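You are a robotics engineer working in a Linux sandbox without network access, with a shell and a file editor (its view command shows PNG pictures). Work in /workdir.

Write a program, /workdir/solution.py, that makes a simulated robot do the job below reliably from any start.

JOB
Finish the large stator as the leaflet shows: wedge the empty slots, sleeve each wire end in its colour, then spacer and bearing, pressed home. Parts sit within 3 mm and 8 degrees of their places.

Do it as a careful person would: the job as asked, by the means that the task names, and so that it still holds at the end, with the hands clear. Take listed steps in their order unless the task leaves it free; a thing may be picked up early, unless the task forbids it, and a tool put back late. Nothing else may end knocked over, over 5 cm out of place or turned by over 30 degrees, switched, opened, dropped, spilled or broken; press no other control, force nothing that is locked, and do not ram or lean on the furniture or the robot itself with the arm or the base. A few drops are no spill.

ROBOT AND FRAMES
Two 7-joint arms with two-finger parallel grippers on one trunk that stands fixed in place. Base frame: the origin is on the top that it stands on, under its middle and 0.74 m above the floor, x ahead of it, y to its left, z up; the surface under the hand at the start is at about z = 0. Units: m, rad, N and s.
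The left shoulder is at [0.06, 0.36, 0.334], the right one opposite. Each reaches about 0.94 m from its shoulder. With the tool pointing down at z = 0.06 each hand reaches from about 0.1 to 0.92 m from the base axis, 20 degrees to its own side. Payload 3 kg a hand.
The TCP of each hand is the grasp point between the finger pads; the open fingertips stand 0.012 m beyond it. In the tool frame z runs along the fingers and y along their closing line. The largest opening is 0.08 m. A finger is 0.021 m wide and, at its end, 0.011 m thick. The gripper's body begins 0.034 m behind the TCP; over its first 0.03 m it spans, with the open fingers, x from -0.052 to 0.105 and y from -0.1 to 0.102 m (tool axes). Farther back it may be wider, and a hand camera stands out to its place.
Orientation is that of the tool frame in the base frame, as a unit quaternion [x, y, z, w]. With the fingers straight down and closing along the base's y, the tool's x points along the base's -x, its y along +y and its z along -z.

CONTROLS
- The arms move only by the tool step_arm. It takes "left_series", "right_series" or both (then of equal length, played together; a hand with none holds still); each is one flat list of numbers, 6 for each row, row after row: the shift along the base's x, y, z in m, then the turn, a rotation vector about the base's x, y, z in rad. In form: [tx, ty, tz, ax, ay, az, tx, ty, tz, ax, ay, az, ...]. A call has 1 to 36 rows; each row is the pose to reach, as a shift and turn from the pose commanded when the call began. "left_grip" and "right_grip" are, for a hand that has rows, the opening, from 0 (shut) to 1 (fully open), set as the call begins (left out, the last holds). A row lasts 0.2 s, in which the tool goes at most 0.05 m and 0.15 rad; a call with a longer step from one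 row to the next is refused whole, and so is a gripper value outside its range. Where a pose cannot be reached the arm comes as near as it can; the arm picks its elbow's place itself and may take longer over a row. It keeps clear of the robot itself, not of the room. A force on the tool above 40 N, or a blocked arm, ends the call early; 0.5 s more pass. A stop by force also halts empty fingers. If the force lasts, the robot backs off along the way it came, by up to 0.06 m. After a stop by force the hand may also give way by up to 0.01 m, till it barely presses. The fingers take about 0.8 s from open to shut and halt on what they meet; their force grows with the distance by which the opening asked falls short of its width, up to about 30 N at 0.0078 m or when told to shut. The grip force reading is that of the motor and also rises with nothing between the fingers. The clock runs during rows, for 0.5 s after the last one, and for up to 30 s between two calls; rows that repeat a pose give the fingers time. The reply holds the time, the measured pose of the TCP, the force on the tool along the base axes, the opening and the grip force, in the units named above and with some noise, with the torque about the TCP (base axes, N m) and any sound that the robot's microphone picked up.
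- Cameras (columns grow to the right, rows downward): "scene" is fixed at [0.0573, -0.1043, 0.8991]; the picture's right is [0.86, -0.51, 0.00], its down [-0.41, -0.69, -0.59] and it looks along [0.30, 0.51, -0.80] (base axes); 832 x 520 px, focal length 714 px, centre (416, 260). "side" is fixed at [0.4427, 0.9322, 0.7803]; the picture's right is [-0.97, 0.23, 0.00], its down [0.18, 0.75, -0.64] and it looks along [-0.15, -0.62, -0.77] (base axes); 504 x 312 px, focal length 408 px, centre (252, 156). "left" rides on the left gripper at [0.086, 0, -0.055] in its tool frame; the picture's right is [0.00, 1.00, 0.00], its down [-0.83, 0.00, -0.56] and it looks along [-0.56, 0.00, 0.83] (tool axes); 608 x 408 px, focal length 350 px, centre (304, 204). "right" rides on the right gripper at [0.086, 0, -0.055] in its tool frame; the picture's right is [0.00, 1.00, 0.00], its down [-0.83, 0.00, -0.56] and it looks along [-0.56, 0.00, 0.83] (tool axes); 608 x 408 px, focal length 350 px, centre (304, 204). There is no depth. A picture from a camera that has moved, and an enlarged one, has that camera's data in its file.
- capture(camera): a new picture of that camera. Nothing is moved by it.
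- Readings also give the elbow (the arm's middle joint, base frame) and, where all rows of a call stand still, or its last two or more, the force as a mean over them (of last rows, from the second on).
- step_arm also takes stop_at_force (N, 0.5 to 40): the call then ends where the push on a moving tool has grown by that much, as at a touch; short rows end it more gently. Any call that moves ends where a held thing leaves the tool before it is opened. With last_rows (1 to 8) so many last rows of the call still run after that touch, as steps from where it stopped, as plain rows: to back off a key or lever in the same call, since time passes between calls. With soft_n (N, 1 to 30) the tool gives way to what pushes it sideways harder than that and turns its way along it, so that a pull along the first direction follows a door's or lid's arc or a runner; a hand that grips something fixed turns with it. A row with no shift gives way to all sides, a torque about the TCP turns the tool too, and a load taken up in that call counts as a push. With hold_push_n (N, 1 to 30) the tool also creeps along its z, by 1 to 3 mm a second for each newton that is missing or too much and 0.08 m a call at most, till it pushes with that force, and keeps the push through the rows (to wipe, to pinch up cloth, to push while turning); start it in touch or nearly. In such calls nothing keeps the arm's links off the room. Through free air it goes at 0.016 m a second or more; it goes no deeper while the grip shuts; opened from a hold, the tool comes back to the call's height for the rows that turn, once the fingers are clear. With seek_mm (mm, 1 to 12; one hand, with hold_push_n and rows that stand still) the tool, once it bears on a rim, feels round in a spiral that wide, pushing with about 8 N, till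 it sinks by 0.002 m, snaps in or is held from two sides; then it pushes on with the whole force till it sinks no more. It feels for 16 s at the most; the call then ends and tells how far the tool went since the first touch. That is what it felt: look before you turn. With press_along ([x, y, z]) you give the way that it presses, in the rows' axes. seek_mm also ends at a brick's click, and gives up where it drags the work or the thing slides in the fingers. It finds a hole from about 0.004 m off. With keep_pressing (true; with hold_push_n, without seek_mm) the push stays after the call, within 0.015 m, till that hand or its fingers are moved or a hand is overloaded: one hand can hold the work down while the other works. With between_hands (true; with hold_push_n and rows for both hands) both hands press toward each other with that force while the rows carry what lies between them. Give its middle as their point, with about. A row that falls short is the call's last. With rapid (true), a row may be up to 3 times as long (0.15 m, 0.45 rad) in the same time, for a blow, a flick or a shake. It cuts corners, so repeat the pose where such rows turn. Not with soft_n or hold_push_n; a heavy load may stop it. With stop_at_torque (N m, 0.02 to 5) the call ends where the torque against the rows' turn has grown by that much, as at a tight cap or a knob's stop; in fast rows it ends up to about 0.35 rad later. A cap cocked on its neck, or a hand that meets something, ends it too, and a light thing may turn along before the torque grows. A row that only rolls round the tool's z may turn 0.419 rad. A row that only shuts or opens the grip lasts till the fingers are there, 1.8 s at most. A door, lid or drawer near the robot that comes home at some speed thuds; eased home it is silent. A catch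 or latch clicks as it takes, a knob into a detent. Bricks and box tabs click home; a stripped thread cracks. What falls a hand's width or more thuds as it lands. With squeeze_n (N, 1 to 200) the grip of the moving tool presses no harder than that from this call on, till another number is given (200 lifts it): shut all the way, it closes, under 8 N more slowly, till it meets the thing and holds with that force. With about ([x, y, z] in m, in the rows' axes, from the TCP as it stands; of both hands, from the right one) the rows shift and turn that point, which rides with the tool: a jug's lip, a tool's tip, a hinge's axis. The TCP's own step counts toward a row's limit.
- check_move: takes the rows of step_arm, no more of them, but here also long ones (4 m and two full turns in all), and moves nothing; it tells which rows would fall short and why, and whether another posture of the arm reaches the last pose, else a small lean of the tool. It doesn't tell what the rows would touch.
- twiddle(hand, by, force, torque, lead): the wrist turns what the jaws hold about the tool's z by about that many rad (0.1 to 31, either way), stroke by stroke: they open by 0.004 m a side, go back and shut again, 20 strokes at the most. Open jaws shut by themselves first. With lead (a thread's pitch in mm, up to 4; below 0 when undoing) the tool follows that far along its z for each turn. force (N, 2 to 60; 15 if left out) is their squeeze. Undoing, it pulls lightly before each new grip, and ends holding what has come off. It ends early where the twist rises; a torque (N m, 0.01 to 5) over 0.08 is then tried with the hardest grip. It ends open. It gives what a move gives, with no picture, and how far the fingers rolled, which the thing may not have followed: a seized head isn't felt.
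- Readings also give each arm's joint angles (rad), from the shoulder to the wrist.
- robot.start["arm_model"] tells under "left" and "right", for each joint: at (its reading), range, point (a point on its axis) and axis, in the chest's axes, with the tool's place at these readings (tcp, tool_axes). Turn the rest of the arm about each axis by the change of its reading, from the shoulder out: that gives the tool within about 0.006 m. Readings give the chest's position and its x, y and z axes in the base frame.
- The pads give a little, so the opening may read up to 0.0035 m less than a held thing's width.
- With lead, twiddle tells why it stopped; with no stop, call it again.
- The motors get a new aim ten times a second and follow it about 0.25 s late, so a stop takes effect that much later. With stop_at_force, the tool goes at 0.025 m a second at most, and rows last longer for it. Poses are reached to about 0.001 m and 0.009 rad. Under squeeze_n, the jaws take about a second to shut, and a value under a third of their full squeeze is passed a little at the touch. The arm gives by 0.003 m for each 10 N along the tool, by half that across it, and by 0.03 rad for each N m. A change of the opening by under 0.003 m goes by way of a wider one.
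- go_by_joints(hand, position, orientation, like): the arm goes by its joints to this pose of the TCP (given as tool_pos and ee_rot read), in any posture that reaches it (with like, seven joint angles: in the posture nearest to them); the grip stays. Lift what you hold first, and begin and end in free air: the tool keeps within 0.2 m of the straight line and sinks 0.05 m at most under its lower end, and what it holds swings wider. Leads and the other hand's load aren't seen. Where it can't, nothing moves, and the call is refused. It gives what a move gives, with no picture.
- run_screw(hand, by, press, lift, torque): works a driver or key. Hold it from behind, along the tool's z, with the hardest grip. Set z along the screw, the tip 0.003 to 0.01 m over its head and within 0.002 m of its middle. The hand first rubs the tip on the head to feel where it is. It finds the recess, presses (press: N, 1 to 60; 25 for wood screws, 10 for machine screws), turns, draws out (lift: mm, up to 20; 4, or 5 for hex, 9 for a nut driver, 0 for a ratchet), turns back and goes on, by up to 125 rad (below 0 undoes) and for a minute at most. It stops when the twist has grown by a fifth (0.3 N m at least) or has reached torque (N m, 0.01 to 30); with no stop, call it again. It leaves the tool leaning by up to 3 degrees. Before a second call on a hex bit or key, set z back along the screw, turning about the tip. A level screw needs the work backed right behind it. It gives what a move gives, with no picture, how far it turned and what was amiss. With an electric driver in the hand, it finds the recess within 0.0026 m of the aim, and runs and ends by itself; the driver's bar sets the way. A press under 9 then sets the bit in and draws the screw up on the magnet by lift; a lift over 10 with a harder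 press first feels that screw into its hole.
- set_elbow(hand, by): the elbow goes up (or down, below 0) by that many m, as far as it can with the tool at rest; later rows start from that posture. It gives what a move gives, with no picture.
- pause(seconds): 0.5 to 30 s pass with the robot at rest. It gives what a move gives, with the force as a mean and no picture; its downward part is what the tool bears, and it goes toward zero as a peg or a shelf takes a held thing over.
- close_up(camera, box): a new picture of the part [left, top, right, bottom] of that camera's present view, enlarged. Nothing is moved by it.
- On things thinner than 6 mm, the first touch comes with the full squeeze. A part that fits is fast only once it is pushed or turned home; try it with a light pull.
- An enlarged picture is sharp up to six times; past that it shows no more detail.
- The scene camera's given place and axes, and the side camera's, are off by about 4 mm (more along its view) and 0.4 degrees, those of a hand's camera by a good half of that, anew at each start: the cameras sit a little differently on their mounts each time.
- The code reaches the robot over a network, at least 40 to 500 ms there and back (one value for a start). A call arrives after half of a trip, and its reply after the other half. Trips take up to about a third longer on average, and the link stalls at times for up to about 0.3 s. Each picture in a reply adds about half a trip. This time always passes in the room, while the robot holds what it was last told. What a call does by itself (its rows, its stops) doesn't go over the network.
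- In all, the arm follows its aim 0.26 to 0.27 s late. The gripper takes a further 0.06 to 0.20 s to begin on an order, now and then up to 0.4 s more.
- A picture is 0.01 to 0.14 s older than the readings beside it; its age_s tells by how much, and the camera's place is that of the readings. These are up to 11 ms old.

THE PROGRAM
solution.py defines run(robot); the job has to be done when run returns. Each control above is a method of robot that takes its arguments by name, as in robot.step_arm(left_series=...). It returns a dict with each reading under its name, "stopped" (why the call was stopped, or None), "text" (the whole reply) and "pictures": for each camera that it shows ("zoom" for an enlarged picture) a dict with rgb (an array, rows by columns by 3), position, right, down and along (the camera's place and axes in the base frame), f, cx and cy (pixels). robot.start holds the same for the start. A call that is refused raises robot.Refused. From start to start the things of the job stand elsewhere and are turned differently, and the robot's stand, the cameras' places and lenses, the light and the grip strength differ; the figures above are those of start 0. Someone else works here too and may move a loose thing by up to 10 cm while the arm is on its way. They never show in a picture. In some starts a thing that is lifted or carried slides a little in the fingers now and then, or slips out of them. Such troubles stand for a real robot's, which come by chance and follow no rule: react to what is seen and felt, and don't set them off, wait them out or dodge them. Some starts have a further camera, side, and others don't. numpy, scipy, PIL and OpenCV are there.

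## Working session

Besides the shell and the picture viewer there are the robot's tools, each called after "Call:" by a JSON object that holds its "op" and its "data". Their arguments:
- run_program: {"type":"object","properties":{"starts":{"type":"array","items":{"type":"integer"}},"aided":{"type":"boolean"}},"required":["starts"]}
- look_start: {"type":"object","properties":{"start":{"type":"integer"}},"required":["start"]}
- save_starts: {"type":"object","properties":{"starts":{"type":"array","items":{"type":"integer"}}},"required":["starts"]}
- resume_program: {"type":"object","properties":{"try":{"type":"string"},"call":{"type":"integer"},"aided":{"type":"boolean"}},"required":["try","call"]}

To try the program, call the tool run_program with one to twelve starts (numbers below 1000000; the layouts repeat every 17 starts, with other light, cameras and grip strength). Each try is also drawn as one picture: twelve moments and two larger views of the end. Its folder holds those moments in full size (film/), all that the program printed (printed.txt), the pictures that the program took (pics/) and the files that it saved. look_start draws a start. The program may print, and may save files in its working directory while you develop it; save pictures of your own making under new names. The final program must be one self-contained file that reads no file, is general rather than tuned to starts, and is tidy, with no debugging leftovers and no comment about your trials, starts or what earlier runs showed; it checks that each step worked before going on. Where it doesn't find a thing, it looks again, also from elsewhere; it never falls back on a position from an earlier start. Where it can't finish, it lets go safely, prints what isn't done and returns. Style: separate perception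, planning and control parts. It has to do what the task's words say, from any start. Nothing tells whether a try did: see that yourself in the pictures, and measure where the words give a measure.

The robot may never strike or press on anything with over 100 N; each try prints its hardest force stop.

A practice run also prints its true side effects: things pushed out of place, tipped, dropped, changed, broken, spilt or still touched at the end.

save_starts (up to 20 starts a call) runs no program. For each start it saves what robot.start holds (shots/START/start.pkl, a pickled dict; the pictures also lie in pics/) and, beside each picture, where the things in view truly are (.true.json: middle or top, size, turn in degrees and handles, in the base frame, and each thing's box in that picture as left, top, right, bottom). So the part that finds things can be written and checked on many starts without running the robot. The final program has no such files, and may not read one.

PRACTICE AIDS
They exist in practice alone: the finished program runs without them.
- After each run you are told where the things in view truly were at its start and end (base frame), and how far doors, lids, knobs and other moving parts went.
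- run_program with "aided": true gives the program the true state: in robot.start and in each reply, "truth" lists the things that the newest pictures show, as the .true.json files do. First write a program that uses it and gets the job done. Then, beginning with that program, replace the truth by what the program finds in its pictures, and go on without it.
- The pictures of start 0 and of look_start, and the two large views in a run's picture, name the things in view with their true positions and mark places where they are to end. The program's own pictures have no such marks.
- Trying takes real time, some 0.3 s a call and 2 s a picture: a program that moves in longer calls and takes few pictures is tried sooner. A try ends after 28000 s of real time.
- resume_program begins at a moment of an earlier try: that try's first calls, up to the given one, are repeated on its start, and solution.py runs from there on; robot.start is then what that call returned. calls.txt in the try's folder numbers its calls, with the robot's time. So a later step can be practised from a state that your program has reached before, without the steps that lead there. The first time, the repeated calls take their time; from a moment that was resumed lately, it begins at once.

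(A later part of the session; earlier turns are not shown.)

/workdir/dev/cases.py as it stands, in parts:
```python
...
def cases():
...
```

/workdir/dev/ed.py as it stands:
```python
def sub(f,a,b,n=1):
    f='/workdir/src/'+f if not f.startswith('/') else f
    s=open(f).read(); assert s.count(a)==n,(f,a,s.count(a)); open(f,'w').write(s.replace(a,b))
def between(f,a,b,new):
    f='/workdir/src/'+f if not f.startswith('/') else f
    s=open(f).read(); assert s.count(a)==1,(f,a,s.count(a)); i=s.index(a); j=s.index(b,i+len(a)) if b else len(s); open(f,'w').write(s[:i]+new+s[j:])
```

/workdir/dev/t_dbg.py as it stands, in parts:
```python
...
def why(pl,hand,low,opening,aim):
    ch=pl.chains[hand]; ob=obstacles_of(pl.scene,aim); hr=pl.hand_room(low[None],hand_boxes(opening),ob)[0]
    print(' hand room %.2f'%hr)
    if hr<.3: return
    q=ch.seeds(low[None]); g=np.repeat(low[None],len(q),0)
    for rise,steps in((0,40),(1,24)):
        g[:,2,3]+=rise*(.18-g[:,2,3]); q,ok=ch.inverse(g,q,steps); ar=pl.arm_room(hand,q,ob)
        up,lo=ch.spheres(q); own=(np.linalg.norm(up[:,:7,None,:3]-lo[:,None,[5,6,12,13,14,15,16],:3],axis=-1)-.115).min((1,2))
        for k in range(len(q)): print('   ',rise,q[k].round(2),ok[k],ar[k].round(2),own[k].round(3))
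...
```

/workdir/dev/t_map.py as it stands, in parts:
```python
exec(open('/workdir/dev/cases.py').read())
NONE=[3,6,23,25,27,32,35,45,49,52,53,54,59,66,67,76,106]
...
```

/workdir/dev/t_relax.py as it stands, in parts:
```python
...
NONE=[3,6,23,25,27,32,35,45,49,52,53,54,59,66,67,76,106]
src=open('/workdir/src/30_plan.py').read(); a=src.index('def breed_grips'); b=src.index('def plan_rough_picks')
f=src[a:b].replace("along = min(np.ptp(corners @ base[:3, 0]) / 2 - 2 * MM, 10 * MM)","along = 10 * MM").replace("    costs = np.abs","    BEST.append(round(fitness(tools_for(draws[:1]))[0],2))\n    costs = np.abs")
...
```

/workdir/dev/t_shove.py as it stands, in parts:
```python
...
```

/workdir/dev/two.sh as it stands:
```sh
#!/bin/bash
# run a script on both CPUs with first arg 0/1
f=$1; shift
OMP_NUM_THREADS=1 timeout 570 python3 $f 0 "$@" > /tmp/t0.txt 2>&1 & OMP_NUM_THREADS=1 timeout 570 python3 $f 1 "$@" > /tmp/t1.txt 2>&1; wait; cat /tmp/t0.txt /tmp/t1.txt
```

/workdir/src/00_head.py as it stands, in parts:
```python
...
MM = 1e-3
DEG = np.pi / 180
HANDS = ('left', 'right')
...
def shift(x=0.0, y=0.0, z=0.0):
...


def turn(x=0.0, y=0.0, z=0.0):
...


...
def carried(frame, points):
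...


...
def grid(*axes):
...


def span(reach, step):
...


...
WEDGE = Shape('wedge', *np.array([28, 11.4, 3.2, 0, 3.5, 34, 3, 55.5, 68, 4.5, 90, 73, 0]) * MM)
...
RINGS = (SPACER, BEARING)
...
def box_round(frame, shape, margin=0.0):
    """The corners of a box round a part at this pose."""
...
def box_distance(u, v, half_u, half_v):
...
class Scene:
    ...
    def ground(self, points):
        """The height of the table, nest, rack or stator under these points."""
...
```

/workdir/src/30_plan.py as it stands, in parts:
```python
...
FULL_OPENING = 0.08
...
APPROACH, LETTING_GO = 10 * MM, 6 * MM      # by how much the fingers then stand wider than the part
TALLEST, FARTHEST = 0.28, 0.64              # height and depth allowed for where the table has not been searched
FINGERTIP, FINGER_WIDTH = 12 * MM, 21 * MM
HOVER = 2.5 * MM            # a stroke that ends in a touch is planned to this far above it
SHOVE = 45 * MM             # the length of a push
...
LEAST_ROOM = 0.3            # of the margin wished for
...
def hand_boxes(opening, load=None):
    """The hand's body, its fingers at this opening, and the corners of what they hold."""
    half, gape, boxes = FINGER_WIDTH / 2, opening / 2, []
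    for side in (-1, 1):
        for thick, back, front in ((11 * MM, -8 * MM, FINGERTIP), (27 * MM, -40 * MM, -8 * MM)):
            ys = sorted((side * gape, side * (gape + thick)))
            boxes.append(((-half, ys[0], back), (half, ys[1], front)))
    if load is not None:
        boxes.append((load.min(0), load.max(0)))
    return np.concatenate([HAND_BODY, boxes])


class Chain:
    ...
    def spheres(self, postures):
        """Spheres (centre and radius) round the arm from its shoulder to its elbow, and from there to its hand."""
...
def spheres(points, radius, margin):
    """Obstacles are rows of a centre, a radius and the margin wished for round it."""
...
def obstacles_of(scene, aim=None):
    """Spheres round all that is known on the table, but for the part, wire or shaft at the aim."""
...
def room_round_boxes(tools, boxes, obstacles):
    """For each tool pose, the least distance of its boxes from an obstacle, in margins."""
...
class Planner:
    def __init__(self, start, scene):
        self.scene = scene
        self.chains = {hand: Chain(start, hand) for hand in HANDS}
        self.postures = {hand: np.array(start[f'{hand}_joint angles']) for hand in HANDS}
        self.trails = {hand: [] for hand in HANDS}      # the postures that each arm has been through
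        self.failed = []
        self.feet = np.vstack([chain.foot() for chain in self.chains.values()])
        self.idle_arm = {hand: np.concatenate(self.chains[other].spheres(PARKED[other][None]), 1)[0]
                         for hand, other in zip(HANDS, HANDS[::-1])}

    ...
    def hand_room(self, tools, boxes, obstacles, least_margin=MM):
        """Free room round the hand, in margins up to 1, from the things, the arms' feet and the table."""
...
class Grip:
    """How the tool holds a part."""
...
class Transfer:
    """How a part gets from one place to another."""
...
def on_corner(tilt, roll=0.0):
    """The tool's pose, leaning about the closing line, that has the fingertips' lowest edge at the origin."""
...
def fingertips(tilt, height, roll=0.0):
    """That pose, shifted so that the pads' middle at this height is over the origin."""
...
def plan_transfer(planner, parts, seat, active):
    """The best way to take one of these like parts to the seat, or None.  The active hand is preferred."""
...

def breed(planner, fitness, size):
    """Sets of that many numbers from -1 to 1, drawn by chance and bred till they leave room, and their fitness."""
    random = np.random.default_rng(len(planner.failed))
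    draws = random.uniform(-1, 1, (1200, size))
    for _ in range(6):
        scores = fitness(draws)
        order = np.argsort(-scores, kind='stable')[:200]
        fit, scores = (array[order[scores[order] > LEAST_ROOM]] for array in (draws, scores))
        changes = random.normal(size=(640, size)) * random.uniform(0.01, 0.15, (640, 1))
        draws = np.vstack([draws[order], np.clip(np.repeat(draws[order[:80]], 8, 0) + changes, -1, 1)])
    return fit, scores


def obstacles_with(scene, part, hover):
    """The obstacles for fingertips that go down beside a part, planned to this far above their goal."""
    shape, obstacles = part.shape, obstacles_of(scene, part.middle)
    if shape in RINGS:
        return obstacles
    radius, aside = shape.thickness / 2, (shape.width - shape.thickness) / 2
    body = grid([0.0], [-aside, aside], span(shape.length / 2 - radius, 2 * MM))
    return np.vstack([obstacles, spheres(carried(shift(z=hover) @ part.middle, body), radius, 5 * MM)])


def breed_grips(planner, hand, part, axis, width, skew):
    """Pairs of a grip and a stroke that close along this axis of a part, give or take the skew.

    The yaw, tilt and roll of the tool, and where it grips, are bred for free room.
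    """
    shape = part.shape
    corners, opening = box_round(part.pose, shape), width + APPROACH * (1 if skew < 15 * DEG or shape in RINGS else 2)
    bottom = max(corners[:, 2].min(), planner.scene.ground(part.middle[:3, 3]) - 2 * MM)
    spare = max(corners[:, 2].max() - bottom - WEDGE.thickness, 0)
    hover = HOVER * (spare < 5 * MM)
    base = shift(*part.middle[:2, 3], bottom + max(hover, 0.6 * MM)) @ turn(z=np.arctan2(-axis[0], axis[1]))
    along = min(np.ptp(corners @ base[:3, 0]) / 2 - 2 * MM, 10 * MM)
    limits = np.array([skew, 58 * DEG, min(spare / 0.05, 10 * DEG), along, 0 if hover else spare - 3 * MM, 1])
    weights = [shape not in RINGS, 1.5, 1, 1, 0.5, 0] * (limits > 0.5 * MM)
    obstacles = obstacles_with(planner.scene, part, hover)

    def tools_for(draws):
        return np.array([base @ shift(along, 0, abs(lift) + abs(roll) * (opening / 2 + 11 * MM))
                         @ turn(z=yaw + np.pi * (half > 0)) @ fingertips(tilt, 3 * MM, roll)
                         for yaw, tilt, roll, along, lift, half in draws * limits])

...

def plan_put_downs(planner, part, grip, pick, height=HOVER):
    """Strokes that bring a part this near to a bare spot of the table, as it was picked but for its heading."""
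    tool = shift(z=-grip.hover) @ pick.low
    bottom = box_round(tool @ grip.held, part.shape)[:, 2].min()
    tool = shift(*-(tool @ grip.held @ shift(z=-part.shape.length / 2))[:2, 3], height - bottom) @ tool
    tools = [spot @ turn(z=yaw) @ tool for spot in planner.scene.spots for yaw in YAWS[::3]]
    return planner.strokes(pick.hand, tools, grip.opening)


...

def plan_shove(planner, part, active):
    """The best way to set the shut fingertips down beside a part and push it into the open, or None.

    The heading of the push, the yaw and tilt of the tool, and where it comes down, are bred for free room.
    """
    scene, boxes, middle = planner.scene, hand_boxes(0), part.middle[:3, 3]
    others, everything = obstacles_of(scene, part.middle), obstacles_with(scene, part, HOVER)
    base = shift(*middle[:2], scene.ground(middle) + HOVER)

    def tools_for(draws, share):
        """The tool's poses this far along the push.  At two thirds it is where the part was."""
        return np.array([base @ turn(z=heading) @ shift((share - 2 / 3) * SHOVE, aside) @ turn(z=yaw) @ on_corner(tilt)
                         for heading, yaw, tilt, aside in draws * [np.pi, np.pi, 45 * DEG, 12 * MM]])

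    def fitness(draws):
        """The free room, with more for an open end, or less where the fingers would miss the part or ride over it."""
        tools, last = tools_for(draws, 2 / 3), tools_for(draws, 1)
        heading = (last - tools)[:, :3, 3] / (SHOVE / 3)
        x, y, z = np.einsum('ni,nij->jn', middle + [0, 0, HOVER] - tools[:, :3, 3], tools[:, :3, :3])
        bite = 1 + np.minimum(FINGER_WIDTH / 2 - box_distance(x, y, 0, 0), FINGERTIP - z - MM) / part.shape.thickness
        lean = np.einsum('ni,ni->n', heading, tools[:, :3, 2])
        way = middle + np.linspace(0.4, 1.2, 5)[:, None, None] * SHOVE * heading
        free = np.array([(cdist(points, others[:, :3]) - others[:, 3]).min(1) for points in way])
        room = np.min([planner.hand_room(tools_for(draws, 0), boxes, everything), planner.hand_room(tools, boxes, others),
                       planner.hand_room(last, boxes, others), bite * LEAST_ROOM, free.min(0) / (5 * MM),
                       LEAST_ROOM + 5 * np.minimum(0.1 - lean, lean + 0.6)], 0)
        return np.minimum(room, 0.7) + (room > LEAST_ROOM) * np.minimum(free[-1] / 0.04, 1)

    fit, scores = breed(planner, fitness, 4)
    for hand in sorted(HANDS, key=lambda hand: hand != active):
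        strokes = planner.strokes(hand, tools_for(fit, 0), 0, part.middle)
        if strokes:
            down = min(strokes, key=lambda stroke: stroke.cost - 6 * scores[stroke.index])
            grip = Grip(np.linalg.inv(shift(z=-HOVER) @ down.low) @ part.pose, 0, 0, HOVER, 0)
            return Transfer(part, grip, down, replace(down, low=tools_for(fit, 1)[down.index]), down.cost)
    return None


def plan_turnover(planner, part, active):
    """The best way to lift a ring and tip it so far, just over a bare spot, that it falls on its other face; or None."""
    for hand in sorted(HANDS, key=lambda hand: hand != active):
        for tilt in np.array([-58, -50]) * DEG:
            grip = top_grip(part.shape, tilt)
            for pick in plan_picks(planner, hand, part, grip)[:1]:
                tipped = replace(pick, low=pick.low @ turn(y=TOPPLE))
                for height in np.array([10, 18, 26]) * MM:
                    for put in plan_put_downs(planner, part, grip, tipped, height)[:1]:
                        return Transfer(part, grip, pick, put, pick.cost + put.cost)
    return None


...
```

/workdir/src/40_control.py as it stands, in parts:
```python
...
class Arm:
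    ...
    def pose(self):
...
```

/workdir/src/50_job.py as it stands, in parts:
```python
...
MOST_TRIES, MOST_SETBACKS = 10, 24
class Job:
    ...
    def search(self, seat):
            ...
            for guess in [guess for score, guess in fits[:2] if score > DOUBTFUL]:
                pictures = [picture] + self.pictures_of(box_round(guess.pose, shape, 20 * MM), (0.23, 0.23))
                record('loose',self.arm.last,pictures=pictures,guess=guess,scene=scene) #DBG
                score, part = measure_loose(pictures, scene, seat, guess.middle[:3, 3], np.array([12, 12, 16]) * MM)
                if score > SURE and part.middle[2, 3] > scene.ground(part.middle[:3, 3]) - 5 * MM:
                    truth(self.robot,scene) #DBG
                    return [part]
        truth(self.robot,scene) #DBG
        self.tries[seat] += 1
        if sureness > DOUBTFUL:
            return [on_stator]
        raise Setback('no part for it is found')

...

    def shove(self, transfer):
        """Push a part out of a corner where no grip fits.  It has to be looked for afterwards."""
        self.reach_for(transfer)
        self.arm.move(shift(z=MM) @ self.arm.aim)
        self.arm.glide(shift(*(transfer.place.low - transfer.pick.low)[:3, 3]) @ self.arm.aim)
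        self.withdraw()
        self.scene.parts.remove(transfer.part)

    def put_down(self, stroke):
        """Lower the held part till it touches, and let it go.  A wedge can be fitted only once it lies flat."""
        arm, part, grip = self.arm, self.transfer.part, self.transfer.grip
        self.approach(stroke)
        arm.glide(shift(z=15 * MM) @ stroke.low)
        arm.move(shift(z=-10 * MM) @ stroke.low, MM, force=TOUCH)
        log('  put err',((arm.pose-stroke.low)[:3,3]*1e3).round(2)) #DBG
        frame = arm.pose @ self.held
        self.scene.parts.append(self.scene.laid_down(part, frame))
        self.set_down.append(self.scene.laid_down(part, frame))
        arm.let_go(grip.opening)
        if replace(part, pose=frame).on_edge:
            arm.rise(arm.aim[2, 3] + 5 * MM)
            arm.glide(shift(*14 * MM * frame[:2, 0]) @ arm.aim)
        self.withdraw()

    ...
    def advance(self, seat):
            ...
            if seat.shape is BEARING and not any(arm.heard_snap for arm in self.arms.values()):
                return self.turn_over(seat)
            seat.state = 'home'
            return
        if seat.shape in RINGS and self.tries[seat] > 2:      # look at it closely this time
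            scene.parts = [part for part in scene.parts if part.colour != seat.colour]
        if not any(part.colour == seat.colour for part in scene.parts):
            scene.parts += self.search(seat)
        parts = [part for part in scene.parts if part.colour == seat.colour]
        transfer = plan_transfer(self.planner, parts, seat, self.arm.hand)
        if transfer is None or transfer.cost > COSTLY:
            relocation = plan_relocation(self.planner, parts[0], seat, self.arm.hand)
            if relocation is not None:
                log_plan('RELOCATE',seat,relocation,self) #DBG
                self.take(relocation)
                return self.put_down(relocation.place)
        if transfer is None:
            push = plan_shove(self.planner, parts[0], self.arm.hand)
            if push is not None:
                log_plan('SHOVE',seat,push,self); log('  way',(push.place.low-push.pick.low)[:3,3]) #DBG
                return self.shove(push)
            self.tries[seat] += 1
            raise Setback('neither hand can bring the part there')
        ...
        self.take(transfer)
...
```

View /tmp/map.png

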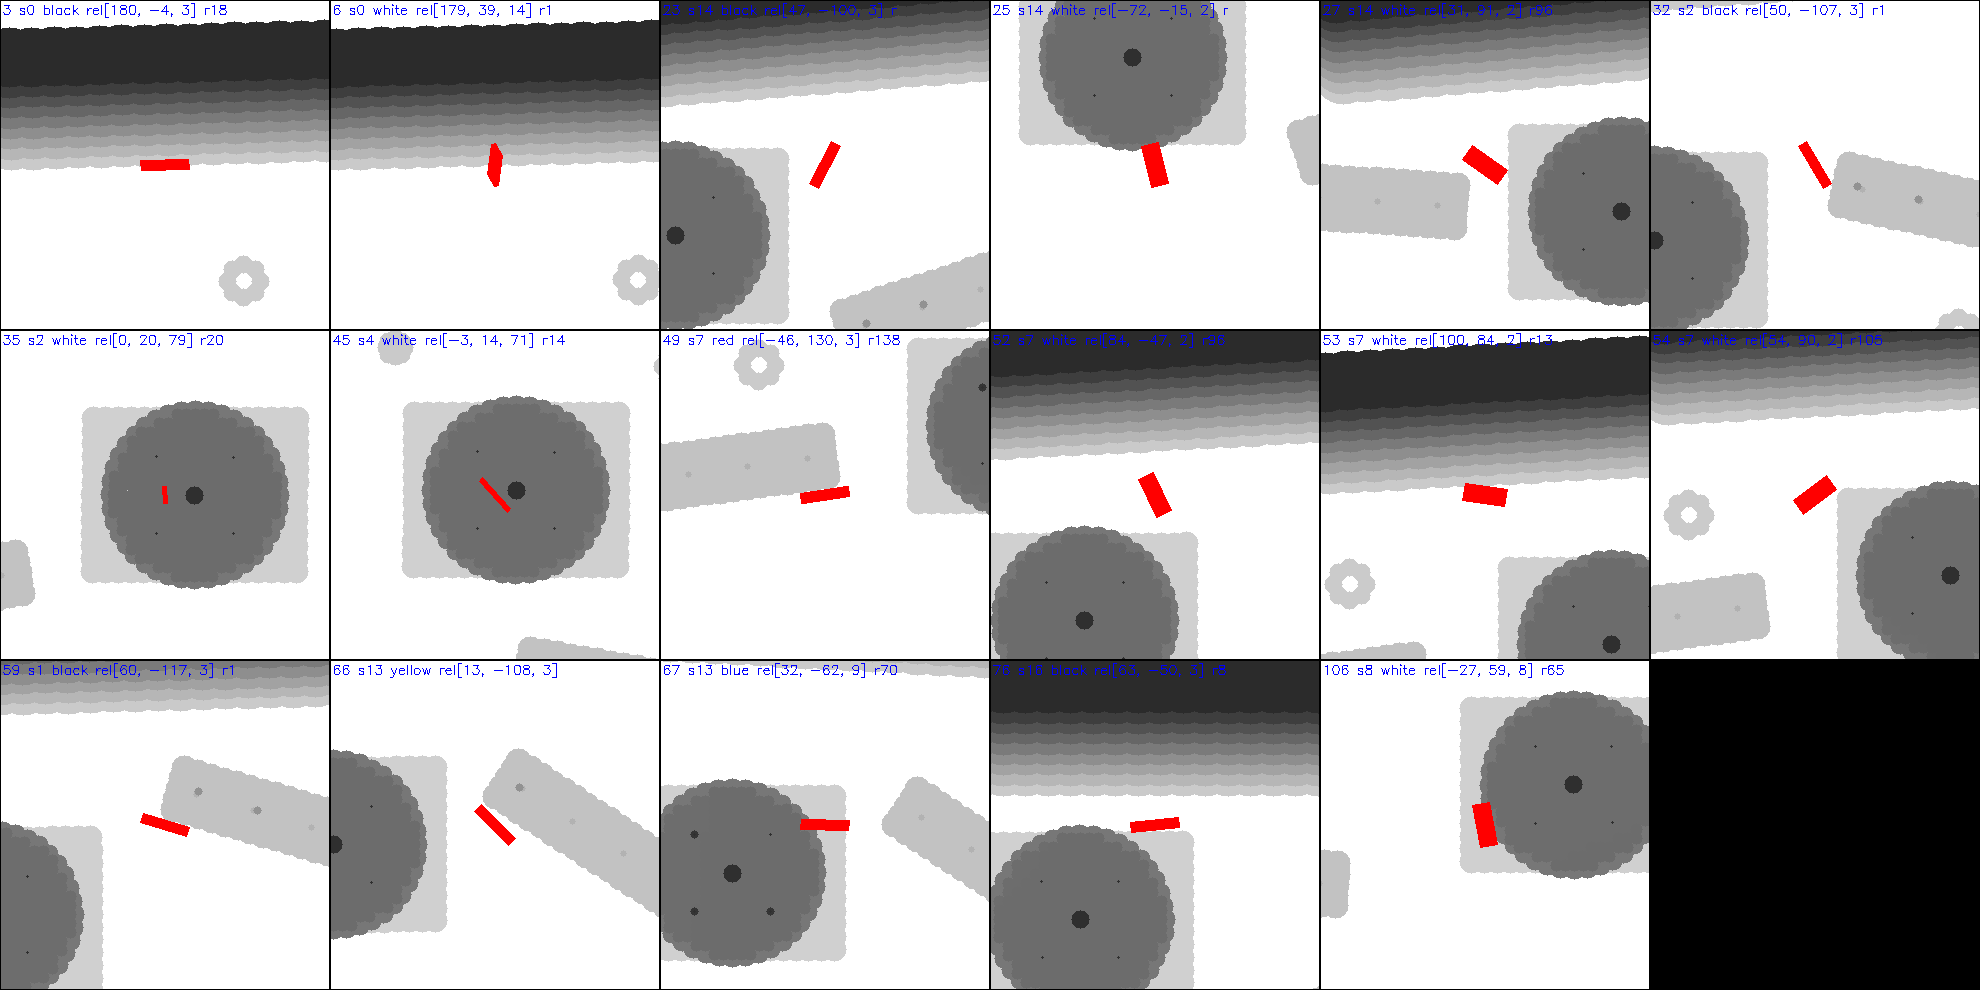

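```bash
cd /workdir; cat > /tmp/e2.py <<'EOF'
exec(open('/workdir/dev/ed.py').read())
between('30_plan.py','def plan_shove(','def plan_turnover(','''def plan_shove(planner, part, active):
    """The best way to set one fingertip of the open hand down beside a part and push it into the open, or None.

    The heading of the push, the finger, how the tool stands, and where it comes down, are bred for free room.
    """
    scene, boxes, middle = planner.scene, hand_boxes(FULL_OPENING), part.middle[:3, 3]
    others, everything = obstacles_of(scene, part.middle), obstacles_with(scene, part, HOVER)
    base = shift(*middle[:2], scene.ground(middle) + HOVER)
    limits = [np.pi, np.pi, 50 * DEG, 25 * DEG, 12 * MM]

    def tools_for(draws, share):
        """The tool's poses this far along the push.  At two thirds its lower finger is where the part was."""
        return np.array([base @ turn(z=heading) @ shift((share - 2 / 3) * SHOVE, aside) @ turn(z=yaw)
                         @ on_corner(tilt, roll) @ shift(y=np.copysign(FULL_OPENING / 2 + FINGER_DEPTH, roll))
                         for heading, yaw, tilt, roll, aside in draws * limits])

    def fitness(draws):
        """The free room, with more for an open end, or less where the finger would miss the part or ride over it."""
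        tools, last = tools_for(draws, 2 / 3), tools_for(draws, 1)
        heading = (last - tools)[:, :3, 3] / (SHOVE / 3)
        x, y, z = np.einsum('ni,nij->jn', middle + [0, 0, HOVER] - tools[:, :3, 3], tools[:, :3, :3])
        miss = box_distance(x, np.abs(y) - (FULL_OPENING + FINGER_DEPTH) / 2, FINGER_WIDTH / 2, FINGER_DEPTH / 2)
        bite = 1 - np.maximum(miss, z - FINGERTIP + MM) / part.shape.thickness
        lean = np.einsum('ni,ni->n', heading, tools[:, :3, 2])
        way = middle + np.linspace(0.4, 1.2, 5)[:, None, None] * SHOVE * heading
        free = np.array([(cdist(points, others[:, :3]) - others[:, 3]).min(1) for points in way])
        room = np.min([planner.hand_room(tools_for(draws, 0), boxes, everything), planner.hand_room(tools, boxes, others),
                       planner.hand_room(last, boxes, others), bite * LEAST_ROOM, free.min(0) / (5 * MM),
                       LEAST_ROOM + 5 * np.minimum(0.1 - lean, lean + 0.6)], 0)
        return np.minimum(room, 0.7) + (room > LEAST_ROOM) * np.minimum(free[-1] / 0.04, 1)

    fit, scores = breed(planner, fitness, len(limits))
    for hand in sorted(HANDS, key=lambda hand: hand != active):
        strokes = planner.strokes(hand, tools_for(fit, 0), FULL_OPENING, part.middle)
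        if strokes:
            down = min(strokes, key=lambda stroke: stroke.cost - 6 * scores[stroke.index])
            grip = Grip(np.linalg.inv(shift(z=-HOVER) @ down.low) @ part.pose, 0, FULL_OPENING, HOVER, 0)
            return Transfer(part, grip, down, replace(down, low=tools_for(fit, 1)[down.index]), down.cost)
    return None


''')
sub('30_plan.py','FINGERTIP, FINGER_WIDTH = 12 * MM, 21 * MM','FINGERTIP, FINGER_WIDTH, FINGER_DEPTH = 12 * MM, 21 * MM, 11 * MM')
sub('30_plan.py','((11 * MM, -8 * MM, FINGERTIP),','((FINGER_DEPTH, -8 * MM, FINGERTIP),')
sub('30_plan.py','(opening / 2 + 11 * MM))','(opening / 2 + FINGER_DEPTH))')
EOF
python3 /tmp/e2.py; python3 - <<'EOF'
exec(open('/workdir/dev/lib.py').read())
for roll in (.2,-.2):
    T=on_corner(.3,roll)@shift(y=np.copysign(.051,roll))
    print([carried(T,grid(*b.T))[:,2].min().round(4) for b in hand_boxes(.08)])
EOF
dev/two.sh dev/t_shove.py
```

```text
[0.0266, 0.0466, 0.0491, 0.0772, 0.0894, 0.0871, 0.1052, -0.0, 0.0157, 0.0173, 0.036]
[0.0269, 0.0466, 0.0613, 0.0772, 0.0894, 0.0871, 0.0947, 0.0173, 0.036, -0.0, 0.0157]
3 s0 black rel[180, -4, 3] r180 leaf3 tilt90 dir91 None 20s
23 s14 black rel[47, -100, 3] r110 leaf51 tilt90 dir152 None 18s
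27 s14 white rel[31, 91, 2] r96 leaf52 tilt90 dir56 None 15s
35 s2 white rel[0, 20, 79] r20 leaf154 tilt0 dir12 left way [-30.  34.   0.] tilt 0 15s then True
49 s7 red rel[-46, 130, 3] r138 leaf153 tilt90 dir99 left way [-3. 45.  0.] tilt -19 12s then False
53 s7 white rel[100, 84, 2] r131 leaf10 tilt90 dir82 None 11s
59 s1 black rel[60, -117, 3] r132 leaf80 tilt90 dir74 None 12s
67 s13 blue rel[32, -62, 9] r70 leaf108 tilt90 dir88 None 13s
106 s8 white rel[-27, 59, 8] r65 leaf204 tilt90 dir10 None 9s
6 s0 white rel[179, 39, 14] r183 leaf3 tilt134 dir173 None 19s
25 s14 white rel[-72, -15, 2] r73 leaf163 tilt90 dir13 None 16s
32 s2 black rel[50, -107, 3] r118 leaf114 tilt90 dir31 None 14s
45 s4 white rel[-3, 14, 71] r14 leaf177 tilt90 dir42 None 14s
52 s7 white rel[84, -47, 2] r96 leaf32 tilt90 dir26 None 13s
54 s7 white rel[54, 90, 2] r105 leaf55 tilt90 dir127 None 12s
66 s13 yellow rel[13, -108, 3] r109 leaf124 tilt90 dir45 None 10s
76 s16 black rel[63, -50, 3] r80 leaf23 tilt90 dir96 None 15s
```

```bash
cd /workdir; cat > dev/t_touch2.py <<'EOF'
exec(open('/workdir/dev/cases.py').read())
NONE=[3,6,23,25,27,32,35,45,49,52,53,54,59,66,67,76,106]
k=int(sys.argv[1])
def best(planner,fitness,size):
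    random=np.random.default_rng(0); draws=random.uniform(-1,1,(1200,size))
    for _ in range(7):
        scores=fitness(draws); order=np.argsort(-scores)[:200]; top=draws[order],scores[order]
        ch=random.normal(size=(640,size))*random.uniform(.01,.15,(640,1))
        draws=np.vstack([draws[order],np.clip(np.repeat(draws[order[:80]],8,0)+ch,-1,1)])
    return top
for n,(d,pl,sc,part,seat) in enumerate(cases()):
    if n not in NONE[k::2]: continue
    boxes=hand_boxes(.08); others=obstacles_of(sc,part.middle); sh=part.shape
    lim=np.array([np.pi,50*DEG,25*DEG,sh.length/2-3*MM])
    def tools(draws):
        return np.array([shift(*carried(part.middle,np.array([0,0,a]))+[0,0,sh.thickness/2+HOVER])@turn(z=yaw)@on_corner(t,r)@shift(y=np.copysign(.051,r)) for yaw,t,r,a in draws*lim])
    dr,s=best(pl,lambda dr:pl.hand_room(tools(dr),boxes,others),4)
    ok=s>LEAST_ROOM
    st=[len(pl.strokes(h,tools(dr[ok]),.08,part.middle)) if ok.any() else 0 for h in HANDS]
    print(n,d,'room %.2f'%s[0],(dr[0]*lim/[DEG,DEG,DEG,MM]).round(),st,flush=True)
EOF
dev/two.sh dev/t_touch2.py
```

```text
3 s0 black rel[180, -4, 3] r180 leaf3 tilt90 dir91 room 0.01 [-165.   45.  -12.    1.] [0, 0]
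23 s14 black rel[47, -100, 3] r110 leaf51 tilt90 dir152 room 1.00 [ 79. -26.  15.  11.] [169, 200]
27 s14 white rel[31, 91, 2] r96 leaf52 tilt90 dir56 room 1.00 [106.  33.   3.  -3.] [200, 0]
35 s2 white rel[0, 20, 79] r20 leaf154 tilt0 dir12 room 1.00 [-67.   4.  -1.   8.] [100, 140]
49 s7 red rel[-46, 130, 3] r138 leaf153 tilt90 dir99 room 1.00 [151.  22.  10. -12.] [0, 1]
53 s7 white rel[100, 84, 2] r131 leaf10 tilt90 dir82 room 0.22 [12.  0.  3. -9.] [0, 0]
59 s1 black rel[60, -117, 3] r132 leaf80 tilt90 dir74 room 1.00 [137.  -5.  24. -12.] [194, 5]
67 s13 blue rel[32, -62, 9] r70 leaf108 tilt90 dir88 room 0.84 [-28.  42.  -1.  13.] [200, 200]
106 s8 white rel[-27, 59, 8] r65 leaf204 tilt90 dir10 room -0.30 [ 84.  50.   0. -10.] [0, 0]
6 s0 white rel[179, 39, 14] r183 leaf3 tilt134 dir173 room 0.44 [-159.   41.   -9.   11.] [170, 0]
25 s14 white rel[-72, -15, 2] r73 leaf163 tilt90 dir13 room 0.53 [-180.   30.    6.   11.] [0, 0]
32 s2 black rel[50, -107, 3] r118 leaf114 tilt90 dir31 room 1.00 [135. -17.  20.   0.] [200, 200]
45 s4 white rel[-3, 14, 71] r14 leaf177 tilt90 dir42 room 0.70 [175.  -7.  24.  10.] [88, 0]
52 s7 white rel[84, -47, 2] r96 leaf32 tilt90 dir26 room 0.27 [-4. -6. -3.  9.] [0, 0]
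54 s7 white rel[54, 90, 2] r105 leaf55 tilt90 dir127 room 1.00 [-97. -11.  -7. -11.] [69, 196]
66 s13 yellow rel[13, -108, 3] r109 leaf124 tilt90 dir45 room 1.00 [128.  -8. -25.  13.] [200, 180]
76 s16 black rel[63, -50, 3] r80 leaf23 tilt90 dir96 room -0.39 [-4. 15. 25.  5.] [0, 0]
```

```bash
cd /workdir; cp -r src old/src_044wip; cat > /tmp/e3.py <<'EOF'
exec(open('/workdir/dev/ed.py').read())
between('30_plan.py','def breed(planner','def plan_put_downs(','''def breed(planner, fitness, size):
    """Sets of that many numbers from -1 to 1, drawn by chance and bred till they leave room, and their fitness."""
    random = np.random.default_rng(len(planner.failed))
    draws = random.uniform(-1, 1, (1200, size))
    for _ in range(6):
        scores = fitness(draws)
        order = np.argsort(-scores, kind='stable')[:200]
        fit, scores = (array[order[scores[order] > LEAST_ROOM]] for array in (draws, scores))
        changes = random.normal(size=(640, size)) * random.uniform(0.01, 0.15, (640, 1))
        draws = np.vstack([draws[order], np.clip(np.repeat(draws[order[:80]], 8, 0) + changes, -1, 1)])
    return fit, scores


def breed_grips(planner, hand, part, axis, width, skew, rake):
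    """Pairs of a grip and a stroke that close along this axis of a part, give or take the skew.

    The yaw, tilt and roll of the tool, and where it grips, are bred for free room.  To rake a part out of a corner,
    the open hand stands off its middle, and one finger sweeps it in.
    """
    shape, corners = part.shape, box_round(part.pose, part.shape)
    opening = FULL_OPENING if rake else width + APPROACH * (1 if skew < 15 * DEG or shape in RINGS else 2)
    bottom = max(corners[:, 2].min(), planner.scene.ground(part.middle[:3, 3]) - 2 * MM)
    spare = max(corners[:, 2].max() - bottom - WEDGE.thickness, 0)
    hover = HOVER * (spare < 5 * MM)
    base = shift(*part.middle[:2, 3], bottom + max(hover, 0.6 * MM)) @ turn(z=np.arctan2(-axis[0], axis[1]))
    along = min(np.ptp(corners @ base[:3, 0]) / 2 - 2 * MM, 10 * MM)
    aside = rake * (opening - width - APPROACH) / 2
    limits = np.array([skew, 58 * DEG, min(spare / 0.05, 10 * DEG) * (not rake), along, aside, 0 if hover else spare - 3 * MM, 1])
    weights = [shape not in RINGS, 1.5, 1, 1, 1, 0.5, 0] * (limits > 0.5 * MM)
    others, radius = obstacles_of(planner.scene, part.middle), shape.thickness / 2
    body = grid([0.0], np.array([-1, 1]) * (shape.width / 2 - radius), span(shape.length / 2 - radius, 2 * MM))
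    itself = spheres(carried(shift(z=hover) @ part.middle, body), radius, 5 * MM)
    obstacles = others if shape in RINGS else np.vstack([others, itself])
    sweep = hand_boxes(opening, grid([-FINGER_WIDTH / 2, FINGER_WIDTH / 2], [-opening / 2, opening / 2], [-0.04, FINGERTIP]))

    def tools_for(draws):
        return np.array([base @ shift(along, 0, abs(lift) + abs(roll) * (opening / 2 + FINGER_DEPTH))
                         @ turn(z=yaw + np.pi * (half > 0)) @ fingertips(tilt, 3 * MM, roll) @ shift(y=aside)
                         for yaw, tilt, roll, along, aside, lift, half in draws * limits])

    def fitness(draws):
        """The free room, or less where the pads don't reach well over the part's axis."""
        tools = tools_for(draws)
        spine = carried(shift(z=hover) @ part.middle, grid([0.0], [0.0], span(shape.length / 2 - MM, MM)))
        x, _, z = np.moveaxis((spine - tools[:, None, :3, 3]) @ tools[:, :3, :3], -1, 0)
        bite = np.minimum(FINGER_WIDTH / 2 - np.abs(x), FINGERTIP - z).max(1) / min(0.3 * shape.thickness, 2 * MM)
        grasp = np.where((bite > 1) & bool(hover), 1, bite * LEAST_ROOM)
        room = planner.hand_room(tools, hand_boxes(opening), obstacles)
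        if rake:
            room = np.minimum(room, room_round_boxes(tools, sweep[-1:], others))
        return np.minimum(room, np.minimum(grasp, 0.7))

    fit, scores = breed(planner, fitness, len(limits))
    costs = np.abs(fit) @ weights + 6 * (0.7 - scores) + (width == shape.length)
    tools = tools_for(fit)
    held = [np.linalg.inv(shift(z=-hover) @ tool) @ part.pose for tool in tools]
    return [(Grip(held[stroke.index], width, opening, hover, costs[stroke.index]), stroke)
            for stroke in planner.strokes(hand, tools, opening, part.middle)]


def plan_rough_picks(planner, hand, part):
    """Pairs of a grip and a stroke that get hold of a part in a tight place anyhow, the best first."""
    shape, pairs = part.shape, []
    sides = [(axis, width) for axis, width in zip(part.pose[:3, :3].T, (shape.thickness, shape.width, shape.length))
             if abs(axis[2]) < 0.6]
    ways = [(45 * DEG, False)] if shape is not WEDGE and part.upright else [(12 * DEG, False), (40 * DEG, False)]
    for skew, rake in ways + [(50 * DEG, True)]:
        for axis, width in sides if not pairs else []:
            limit = min(skew, 20 * DEG) if width == shape.length and not rake else skew
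            pairs += breed_grips(planner, hand, part, axis, width, limit, rake)
    return sorted(pairs, key=lambda pair: pair[0].cost + pair[1].cost)


''')
between('30_plan.py','def plan_shove(','def plan_turnover(','')
EOF
python3 /tmp/e3.py; cat > dev/t_rake.py <<'EOF'
exec(open('/workdir/dev/cases.py').read())
NONE=[3,6,23,25,27,32,35,45,49,52,53,54,59,66,67,76,106]
k=int(sys.argv[1])
for n,(d,pl,sc,part,seat) in enumerate(cases()):
    if n not in NONE[k::2]: continue
    t0=time.time(); out=[]
    for h in HANDS:
        for g,s in plan_rough_picks(pl,h,part)[:1]:
            m=g.held@shift(z=-part.shape.length/2)
            out.append((h,'w%.0f o%.0f'%(g.width*1e3,g.opening*1e3),(m[:3,3]*1e3).round(),'tilt %.0f'%(np.arcsin(s.low[2,0])/DEG),'len-to-closing %.0f'%(np.arccos(abs(m[1,2]))/DEG),round(g.cost,1),round(s.cost,1)))
    print(n,d,out,'%.0fs'%(time.time()-t0),flush=True)
EOF
dev/two.sh dev/t_rake.py
```

```text
3 s0 black rel[180, -4, 3] r180 leaf3 tilt90 dir91 [] 81s
23 s14 black rel[47, -100, 3] r110 leaf51 tilt90 dir152 [] 72s
27 s14 white rel[31, 91, 2] r96 leaf52 tilt90 dir56 [] 77s
35 s2 white rel[0, 20, 79] r20 leaf154 tilt0 dir12 [] 72s
49 s7 red rel[-46, 130, 3] r138 leaf153 tilt90 dir99 [] 65s
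53 s7 white rel[100, 84, 2] r131 leaf10 tilt90 dir82 [] 61s
59 s1 black rel[60, -117, 3] r132 leaf80 tilt90 dir74 [] 64s
67 s13 blue rel[32, -62, 9] r70 leaf108 tilt90 dir88 [] 61s
6 s0 white rel[179, 39, 14] r183 leaf3 tilt134 dir173 [] 41s
25 s14 white rel[-72, -15, 2] r73 leaf163 tilt90 dir13 [] 73s
32 s2 black rel[50, -107, 3] r118 leaf114 tilt90 dir31 [] 62s
45 s4 white rel[-3, 14, 71] r14 leaf177 tilt90 dir42 [] 72s
52 s7 white rel[84, -47, 2] r96 leaf32 tilt90 dir26 [] 78s
54 s7 white rel[54, 90, 2] r105 leaf55 tilt90 dir127 [('left', 'w11 o80', array([ 2., 31., 14.]), 'tilt -24', 'len-to-closing 63', 4.0, 5.0), ('right', 'w11 o80', array([ 1., 31., 14.]), 'tilt -24', 'len-to-closing 63', 3.8, 2.5)] 68s
66 s13 yellow rel[13, -108, 3] r109 leaf124 tilt90 dir45 [] 51s
76 s16 black rel[63, -50, 3] r80 leaf23 tilt90 dir96 [] 77s
```

```bash
cd /workdir; cp old/src_044wip/*.py src/
diff <(sed -n '/^def breed_grips/,/^def plan_rough_picks/p' old/src_043/30_plan.py) <(sed -n '/^def breed(/,/^def plan_rough_picks/p' src/30_plan.py); grep -n "LEAST_ROOM\|SHOVE\|FINGER_DEPTH" src/*.py
```

```text
0a1,23
> def breed(planner, fitness, size):
>     """Sets of that many numbers from -1 to 1, drawn by chance and bred till they leave room, and their fitness."""
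>     random = np.random.default_rng(len(planner.failed))
>     draws = random.uniform(-1, 1, (1200, size))
>     for _ in range(6):
>         scores = fitness(draws)
>         order = np.argsort(-scores, kind='stable')[:200]
>         fit, scores = (array[order[scores[order] > LEAST_ROOM]] for array in (draws, scores))
>         changes = random.normal(size=(640, size)) * random.uniform(0.01, 0.15, (640, 1))
>         draws = np.vstack([draws[order], np.clip(np.repeat(draws[order[:80]], 8, 0) + changes, -1, 1)])
>     return fit, scores
> 
> 
> def obstacles_with(scene, part, hover):
>     """The obstacles for fingertips that go down beside a part, planned to this far above their goal."""
>     shape, obstacles = part.shape, obstacles_of(scene, part.middle)
>     if shape in RINGS:
>         return obstacles
>     radius, aside = shape.thickness / 2, (shape.width - shape.thickness) / 2
>     body = grid([0.0], [-aside, aside], span(shape.length / 2 - radius, 2 * MM))
>     return np.vstack([obstacles, spheres(carried(shift(z=hover) @ part.middle, body), radius, 5 * MM)])
> 
> 
4c27
<     The yaw, tilt and roll of the tool, and where it grips, are drawn by chance and bred for free room.
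---
>     The yaw, tilt and roll of the tool, and where it grips, are bred for free room.
6c29
<     shape, random = part.shape, np.random.default_rng(len(planner.failed))
---
>     shape = part.shape
15,19c38
<     obstacles = obstacles_of(planner.scene, part.middle)
<     if shape not in RINGS:
<         radius, aside = shape.thickness / 2, (shape.width - shape.thickness) / 2
<         body = grid([0.0], [-aside, aside], span(shape.length / 2 - radius, 2 * MM))
<         obstacles = np.vstack([obstacles, spheres(carried(shift(z=hover) @ part.middle, body), radius, 5 * MM)])
---
>     obstacles = obstacles_with(planner.scene, part, hover)
22c41
<         return np.array([base @ shift(along, 0, abs(lift) + abs(roll) * (opening / 2 + 11 * MM))
---
>         return np.array([base @ shift(along, 0, abs(lift) + abs(roll) * (opening / 2 + FINGER_DEPTH))
26c45
<     def fitness(tools):
---
>     def fitness(draws):
27a47
>         tools = tools_for(draws)
34,40c54
<     draws = random.uniform(-1, 1, (1200, 6))
<     for _ in range(6):
<         scores = fitness(tools_for(draws))
<         order = np.argsort(-scores, kind='stable')[:200]
<         fit, scores = (array[order[scores[order] > LEAST_ROOM]] for array in (draws, scores))
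<         young = np.repeat(draws[order[:80]], 8, 0) + random.normal(size=(640, 6)) * random.uniform(0.01, 0.15, (640, 1))
<         draws = np.vstack([draws[order], np.clip(young, -1, 1)])
---
>     fit, scores = breed(planner, fitness, len(limits))
src/30_plan.py:11:FINGERTIP, FINGER_WIDTH, FINGER_DEPTH = 12 * MM, 21 * MM, 11 * MM
src/30_plan.py:13:SHOVE = 45 * MM             # the length of a push
src/30_plan.py:24:LEAST_ROOM = 0.3            # of the margin wished for
src/30_plan.py:37:        for thick, back, front in ((FINGER_DEPTH, -8 * MM, FINGERTIP), (27 * MM, -40 * MM, -8 * MM)):
src/30_plan.py:257:        clear = np.flatnonzero(room > LEAST_ROOM)
src/30_plan.py:274:            keep = there & (room > LEAST_ROOM)
src/30_plan.py:453:        fit, scores = (array[order[scores[order] > LEAST_ROOM]] for array in (draws, scores))
src/30_plan.py:486:        return np.array([base @ shift(along, 0, abs(lift) + abs(roll) * (opening / 2 + FINGER_DEPTH))
src/30_plan.py:496:        grasp = np.where((bite > 1) & bool(hover), 1, bite * LEAST_ROOM)
src/30_plan.py:558:        return np.array([base @ turn(z=heading) @ shift((share - 2 / 3) * SHOVE, aside) @ turn(z=yaw)
src/30_plan.py:559:                         @ on_corner(tilt, roll) @ shift(y=np.copysign(FULL_OPENING / 2 + FINGER_DEPTH, roll))
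src/30_plan.py:565:        heading = (last - tools)[:, :3, 3] / (SHOVE / 3)
src/30_plan.py:567:        miss = box_distance(x, np.abs(y) - (FULL_OPENING + FINGER_DEPTH) / 2, FINGER_WIDTH / 2, FINGER_DEPTH / 2)
src/30_plan.py:570:        way = middle + np.linspace(0.4, 1.2, 5)[:, None, None] * SHOVE * heading
src/30_plan.py:573:                       planner.hand_room(last, boxes, others), bite * LEAST_ROOM, free.min(0) / (5 * MM),
src/30_plan.py:574:                       LEAST_ROOM + 5 * np.minimum(0.1 - lean, lean + 0.6)], 0)
src/30_plan.py:575:        return np.minimum(room, 0.7) + (room > LEAST_ROOM) * np.minimum(free[-1] / 0.04, 1)
src/50_job.py:350:                log_plan('SHOVE',seat,push,self); log('  way',(push.place.low-push.pick.low)[:3,3]) #DBG
```

```bash
cd /workdir; cat > /tmp/e4.py <<'EOF'
exec(open('/workdir/dev/ed.py').read())
old=open('/workdir/old/src_043/30_plan.py').read()
i=old.index('def breed_grips('); j=old.index('def plan_rough_picks(')
between('30_plan.py','def breed(planner','def plan_rough_picks(',old[i:j])
between('30_plan.py','def plan_shove(','def plan_turnover(','')
sub('30_plan.py','FINGERTIP, FINGER_WIDTH, FINGER_DEPTH = 12 * MM, 21 * MM, 11 * MM','FINGERTIP, FINGER_WIDTH = 12 * MM, 21 * MM')
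sub('30_plan.py','((FINGER_DEPTH, -8 * MM, FINGERTIP),','((11 * MM, -8 * MM, FINGERTIP),')
sub('30_plan.py','SHOVE = 45 * MM             # the length of a push\n','')
sub('30_plan.py','LEAST_ROOM = 0.3            # of the margin wished for','LEAST_ROOM, LAST_ROOM = 0.3, 0.05      # of the margin wished for: as a rule, and where nothing else has worked')
sub('30_plan.py','clear = np.flatnonzero(room > LEAST_ROOM)','clear = np.flatnonzero(room > self.least_room)')
sub('30_plan.py','keep = there & (room > LEAST_ROOM)','keep = there & (room > self.least_room)')
sub('30_plan.py','order[scores[order] > LEAST_ROOM]','order[scores[order] > planner.least_room]')
sub('30_plan.py','''        grasp = np.where((bite > 1) & bool(hover), 1, bite * LEAST_ROOM)''','''        grasp = np.where((bite > 1) & bool(hover), 1, LEAST_ROOM + (bite - 1) / 3)''')
sub('30_plan.py','''        self.failed = []
''','''        self.failed, self.least_room = [], LEAST_ROOM
''')
between('50_job.py','    def shove(self, transfer):','    def put_down(','')
between('50_job.py','            push = plan_shove(','            self.tries[seat] += 1','')
sub('50_job.py','''        parts = [part for part in scene.parts if part.colour == seat.colour]
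        transfer = plan_transfer(''','''        parts = [part for part in scene.parts if part.colour == seat.colour]
        self.planner.least_room = LEAST_ROOM if self.tries[seat] < MOST_TRIES / 2 else LAST_ROOM
        transfer = plan_transfer(''')
EOF
python3 /tmp/e4.py; sed -i 's/t0=time.time(); out=\[\]/t0=time.time(); out=[]; pl.least_room=LAST_ROOM/' dev/t_rake.py; dev/two.sh dev/t_rake.py
```

```text
3 s0 black rel[180, -4, 3] r180 leaf3 tilt90 dir91 [] 45s
23 s14 black rel[47, -100, 3] r110 leaf51 tilt90 dir152 [('left', 'w32 o42', array([-9., -0., 11.]), 'tilt 45', 'len-to-closing 6', 7.0, 3.6), ('right', 'w32 o42', array([-8.,  0., 11.]), 'tilt 41', 'len-to-closing 2', 7.0, 4.1)] 26s
27 s14 white rel[31, 91, 2] r96 leaf52 tilt90 dir56 [] 30s
35 s2 white rel[0, 20, 79] r20 leaf154 tilt0 dir12 [('left', 'w11 o21', array([-14.,  -1.,  21.]), 'tilt 33', 'len-to-closing 87', 5.9, 4.4), ('right', 'w11 o21', array([ 1.,  2., 24.]), 'tilt -5', 'len-to-closing 80', 6.1, 3.6)] 15s
49 s7 red rel[-46, 130, 3] r138 leaf153 tilt90 dir99 [('left', 'w7 o27', array([-15.,   7.,   7.]), 'tilt 34', 'len-to-closing 49', 7.0, 7.1), ('right', 'w7 o27', array([-14.,   6.,   8.]), 'tilt 24', 'len-to-closing 52', 6.3, 4.1)] 30s
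53 s7 white rel[100, 84, 2] r131 leaf10 tilt90 dir82 [] 39s
59 s1 black rel[60, -117, 3] r132 leaf80 tilt90 dir74 [('left', 'w32 o52', array([ 0., -0., 11.]), 'tilt 3', 'len-to-closing 20', 6.2, 4.0), ('right', 'w32 o52', array([ 0., -0., 12.]), 'tilt 2', 'len-to-closing 18', 6.1, 4.1)] 41s
67 s13 blue rel[32, -62, 9] r70 leaf108 tilt90 dir88 [('left', 'w7 o17', array([-2.,  2., 17.]), 'tilt 46', 'len-to-closing 76', 7.8, 3.9), ('right', 'w7 o17', array([-2.,  2., 17.]), 'tilt 46', 'len-to-closing 76', 7.8, 4.4)] 19s
106 s8 white rel[-27, 59, 8] r65 leaf204 tilt90 dir10 [] 29s
6 s0 white rel[179, 39, 14] r183 leaf3 tilt134 dir173 [('left', 'w3 o13', array([ 1., -2., 13.]), 'tilt 31', 'len-to-closing 81', 5.9, 4.6)] 19s
25 s14 white rel[-72, -15, 2] r73 leaf163 tilt90 dir13 [] 41s
32 s2 black rel[50, -107, 3] r118 leaf114 tilt90 dir31 [] 35s
45 s4 white rel[-3, 14, 71] r14 leaf177 tilt90 dir42 [] 30s
52 s7 white rel[84, -47, 2] r96 leaf32 tilt90 dir26 [] 36s
54 s7 white rel[54, 90, 2] r105 leaf55 tilt90 dir127 [('left', 'w28 o48', array([ 2., -0., 12.]), 'tilt 7', 'len-to-closing 10', 6.0, 4.3), ('right', 'w28 o48', array([ 2., -0., 12.]), 'tilt 7', 'len-to-closing 10', 6.0, 4.0)] 39s
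66 s13 yellow rel[13, -108, 3] r109 leaf124 tilt90 dir45 [('left', 'w32 o52', array([ 0., -0., 12.]), 'tilt 6', 'len-to-closing 9', 6.6, 3.9), ('right', 'w32 o52', array([ 0., -0., 12.]), 'tilt -4', 'len-to-closing 12', 6.6, 3.8)] 32s
76 s16 black rel[63, -50, 3] r80 leaf23 tilt90 dir96 [] 41s
```

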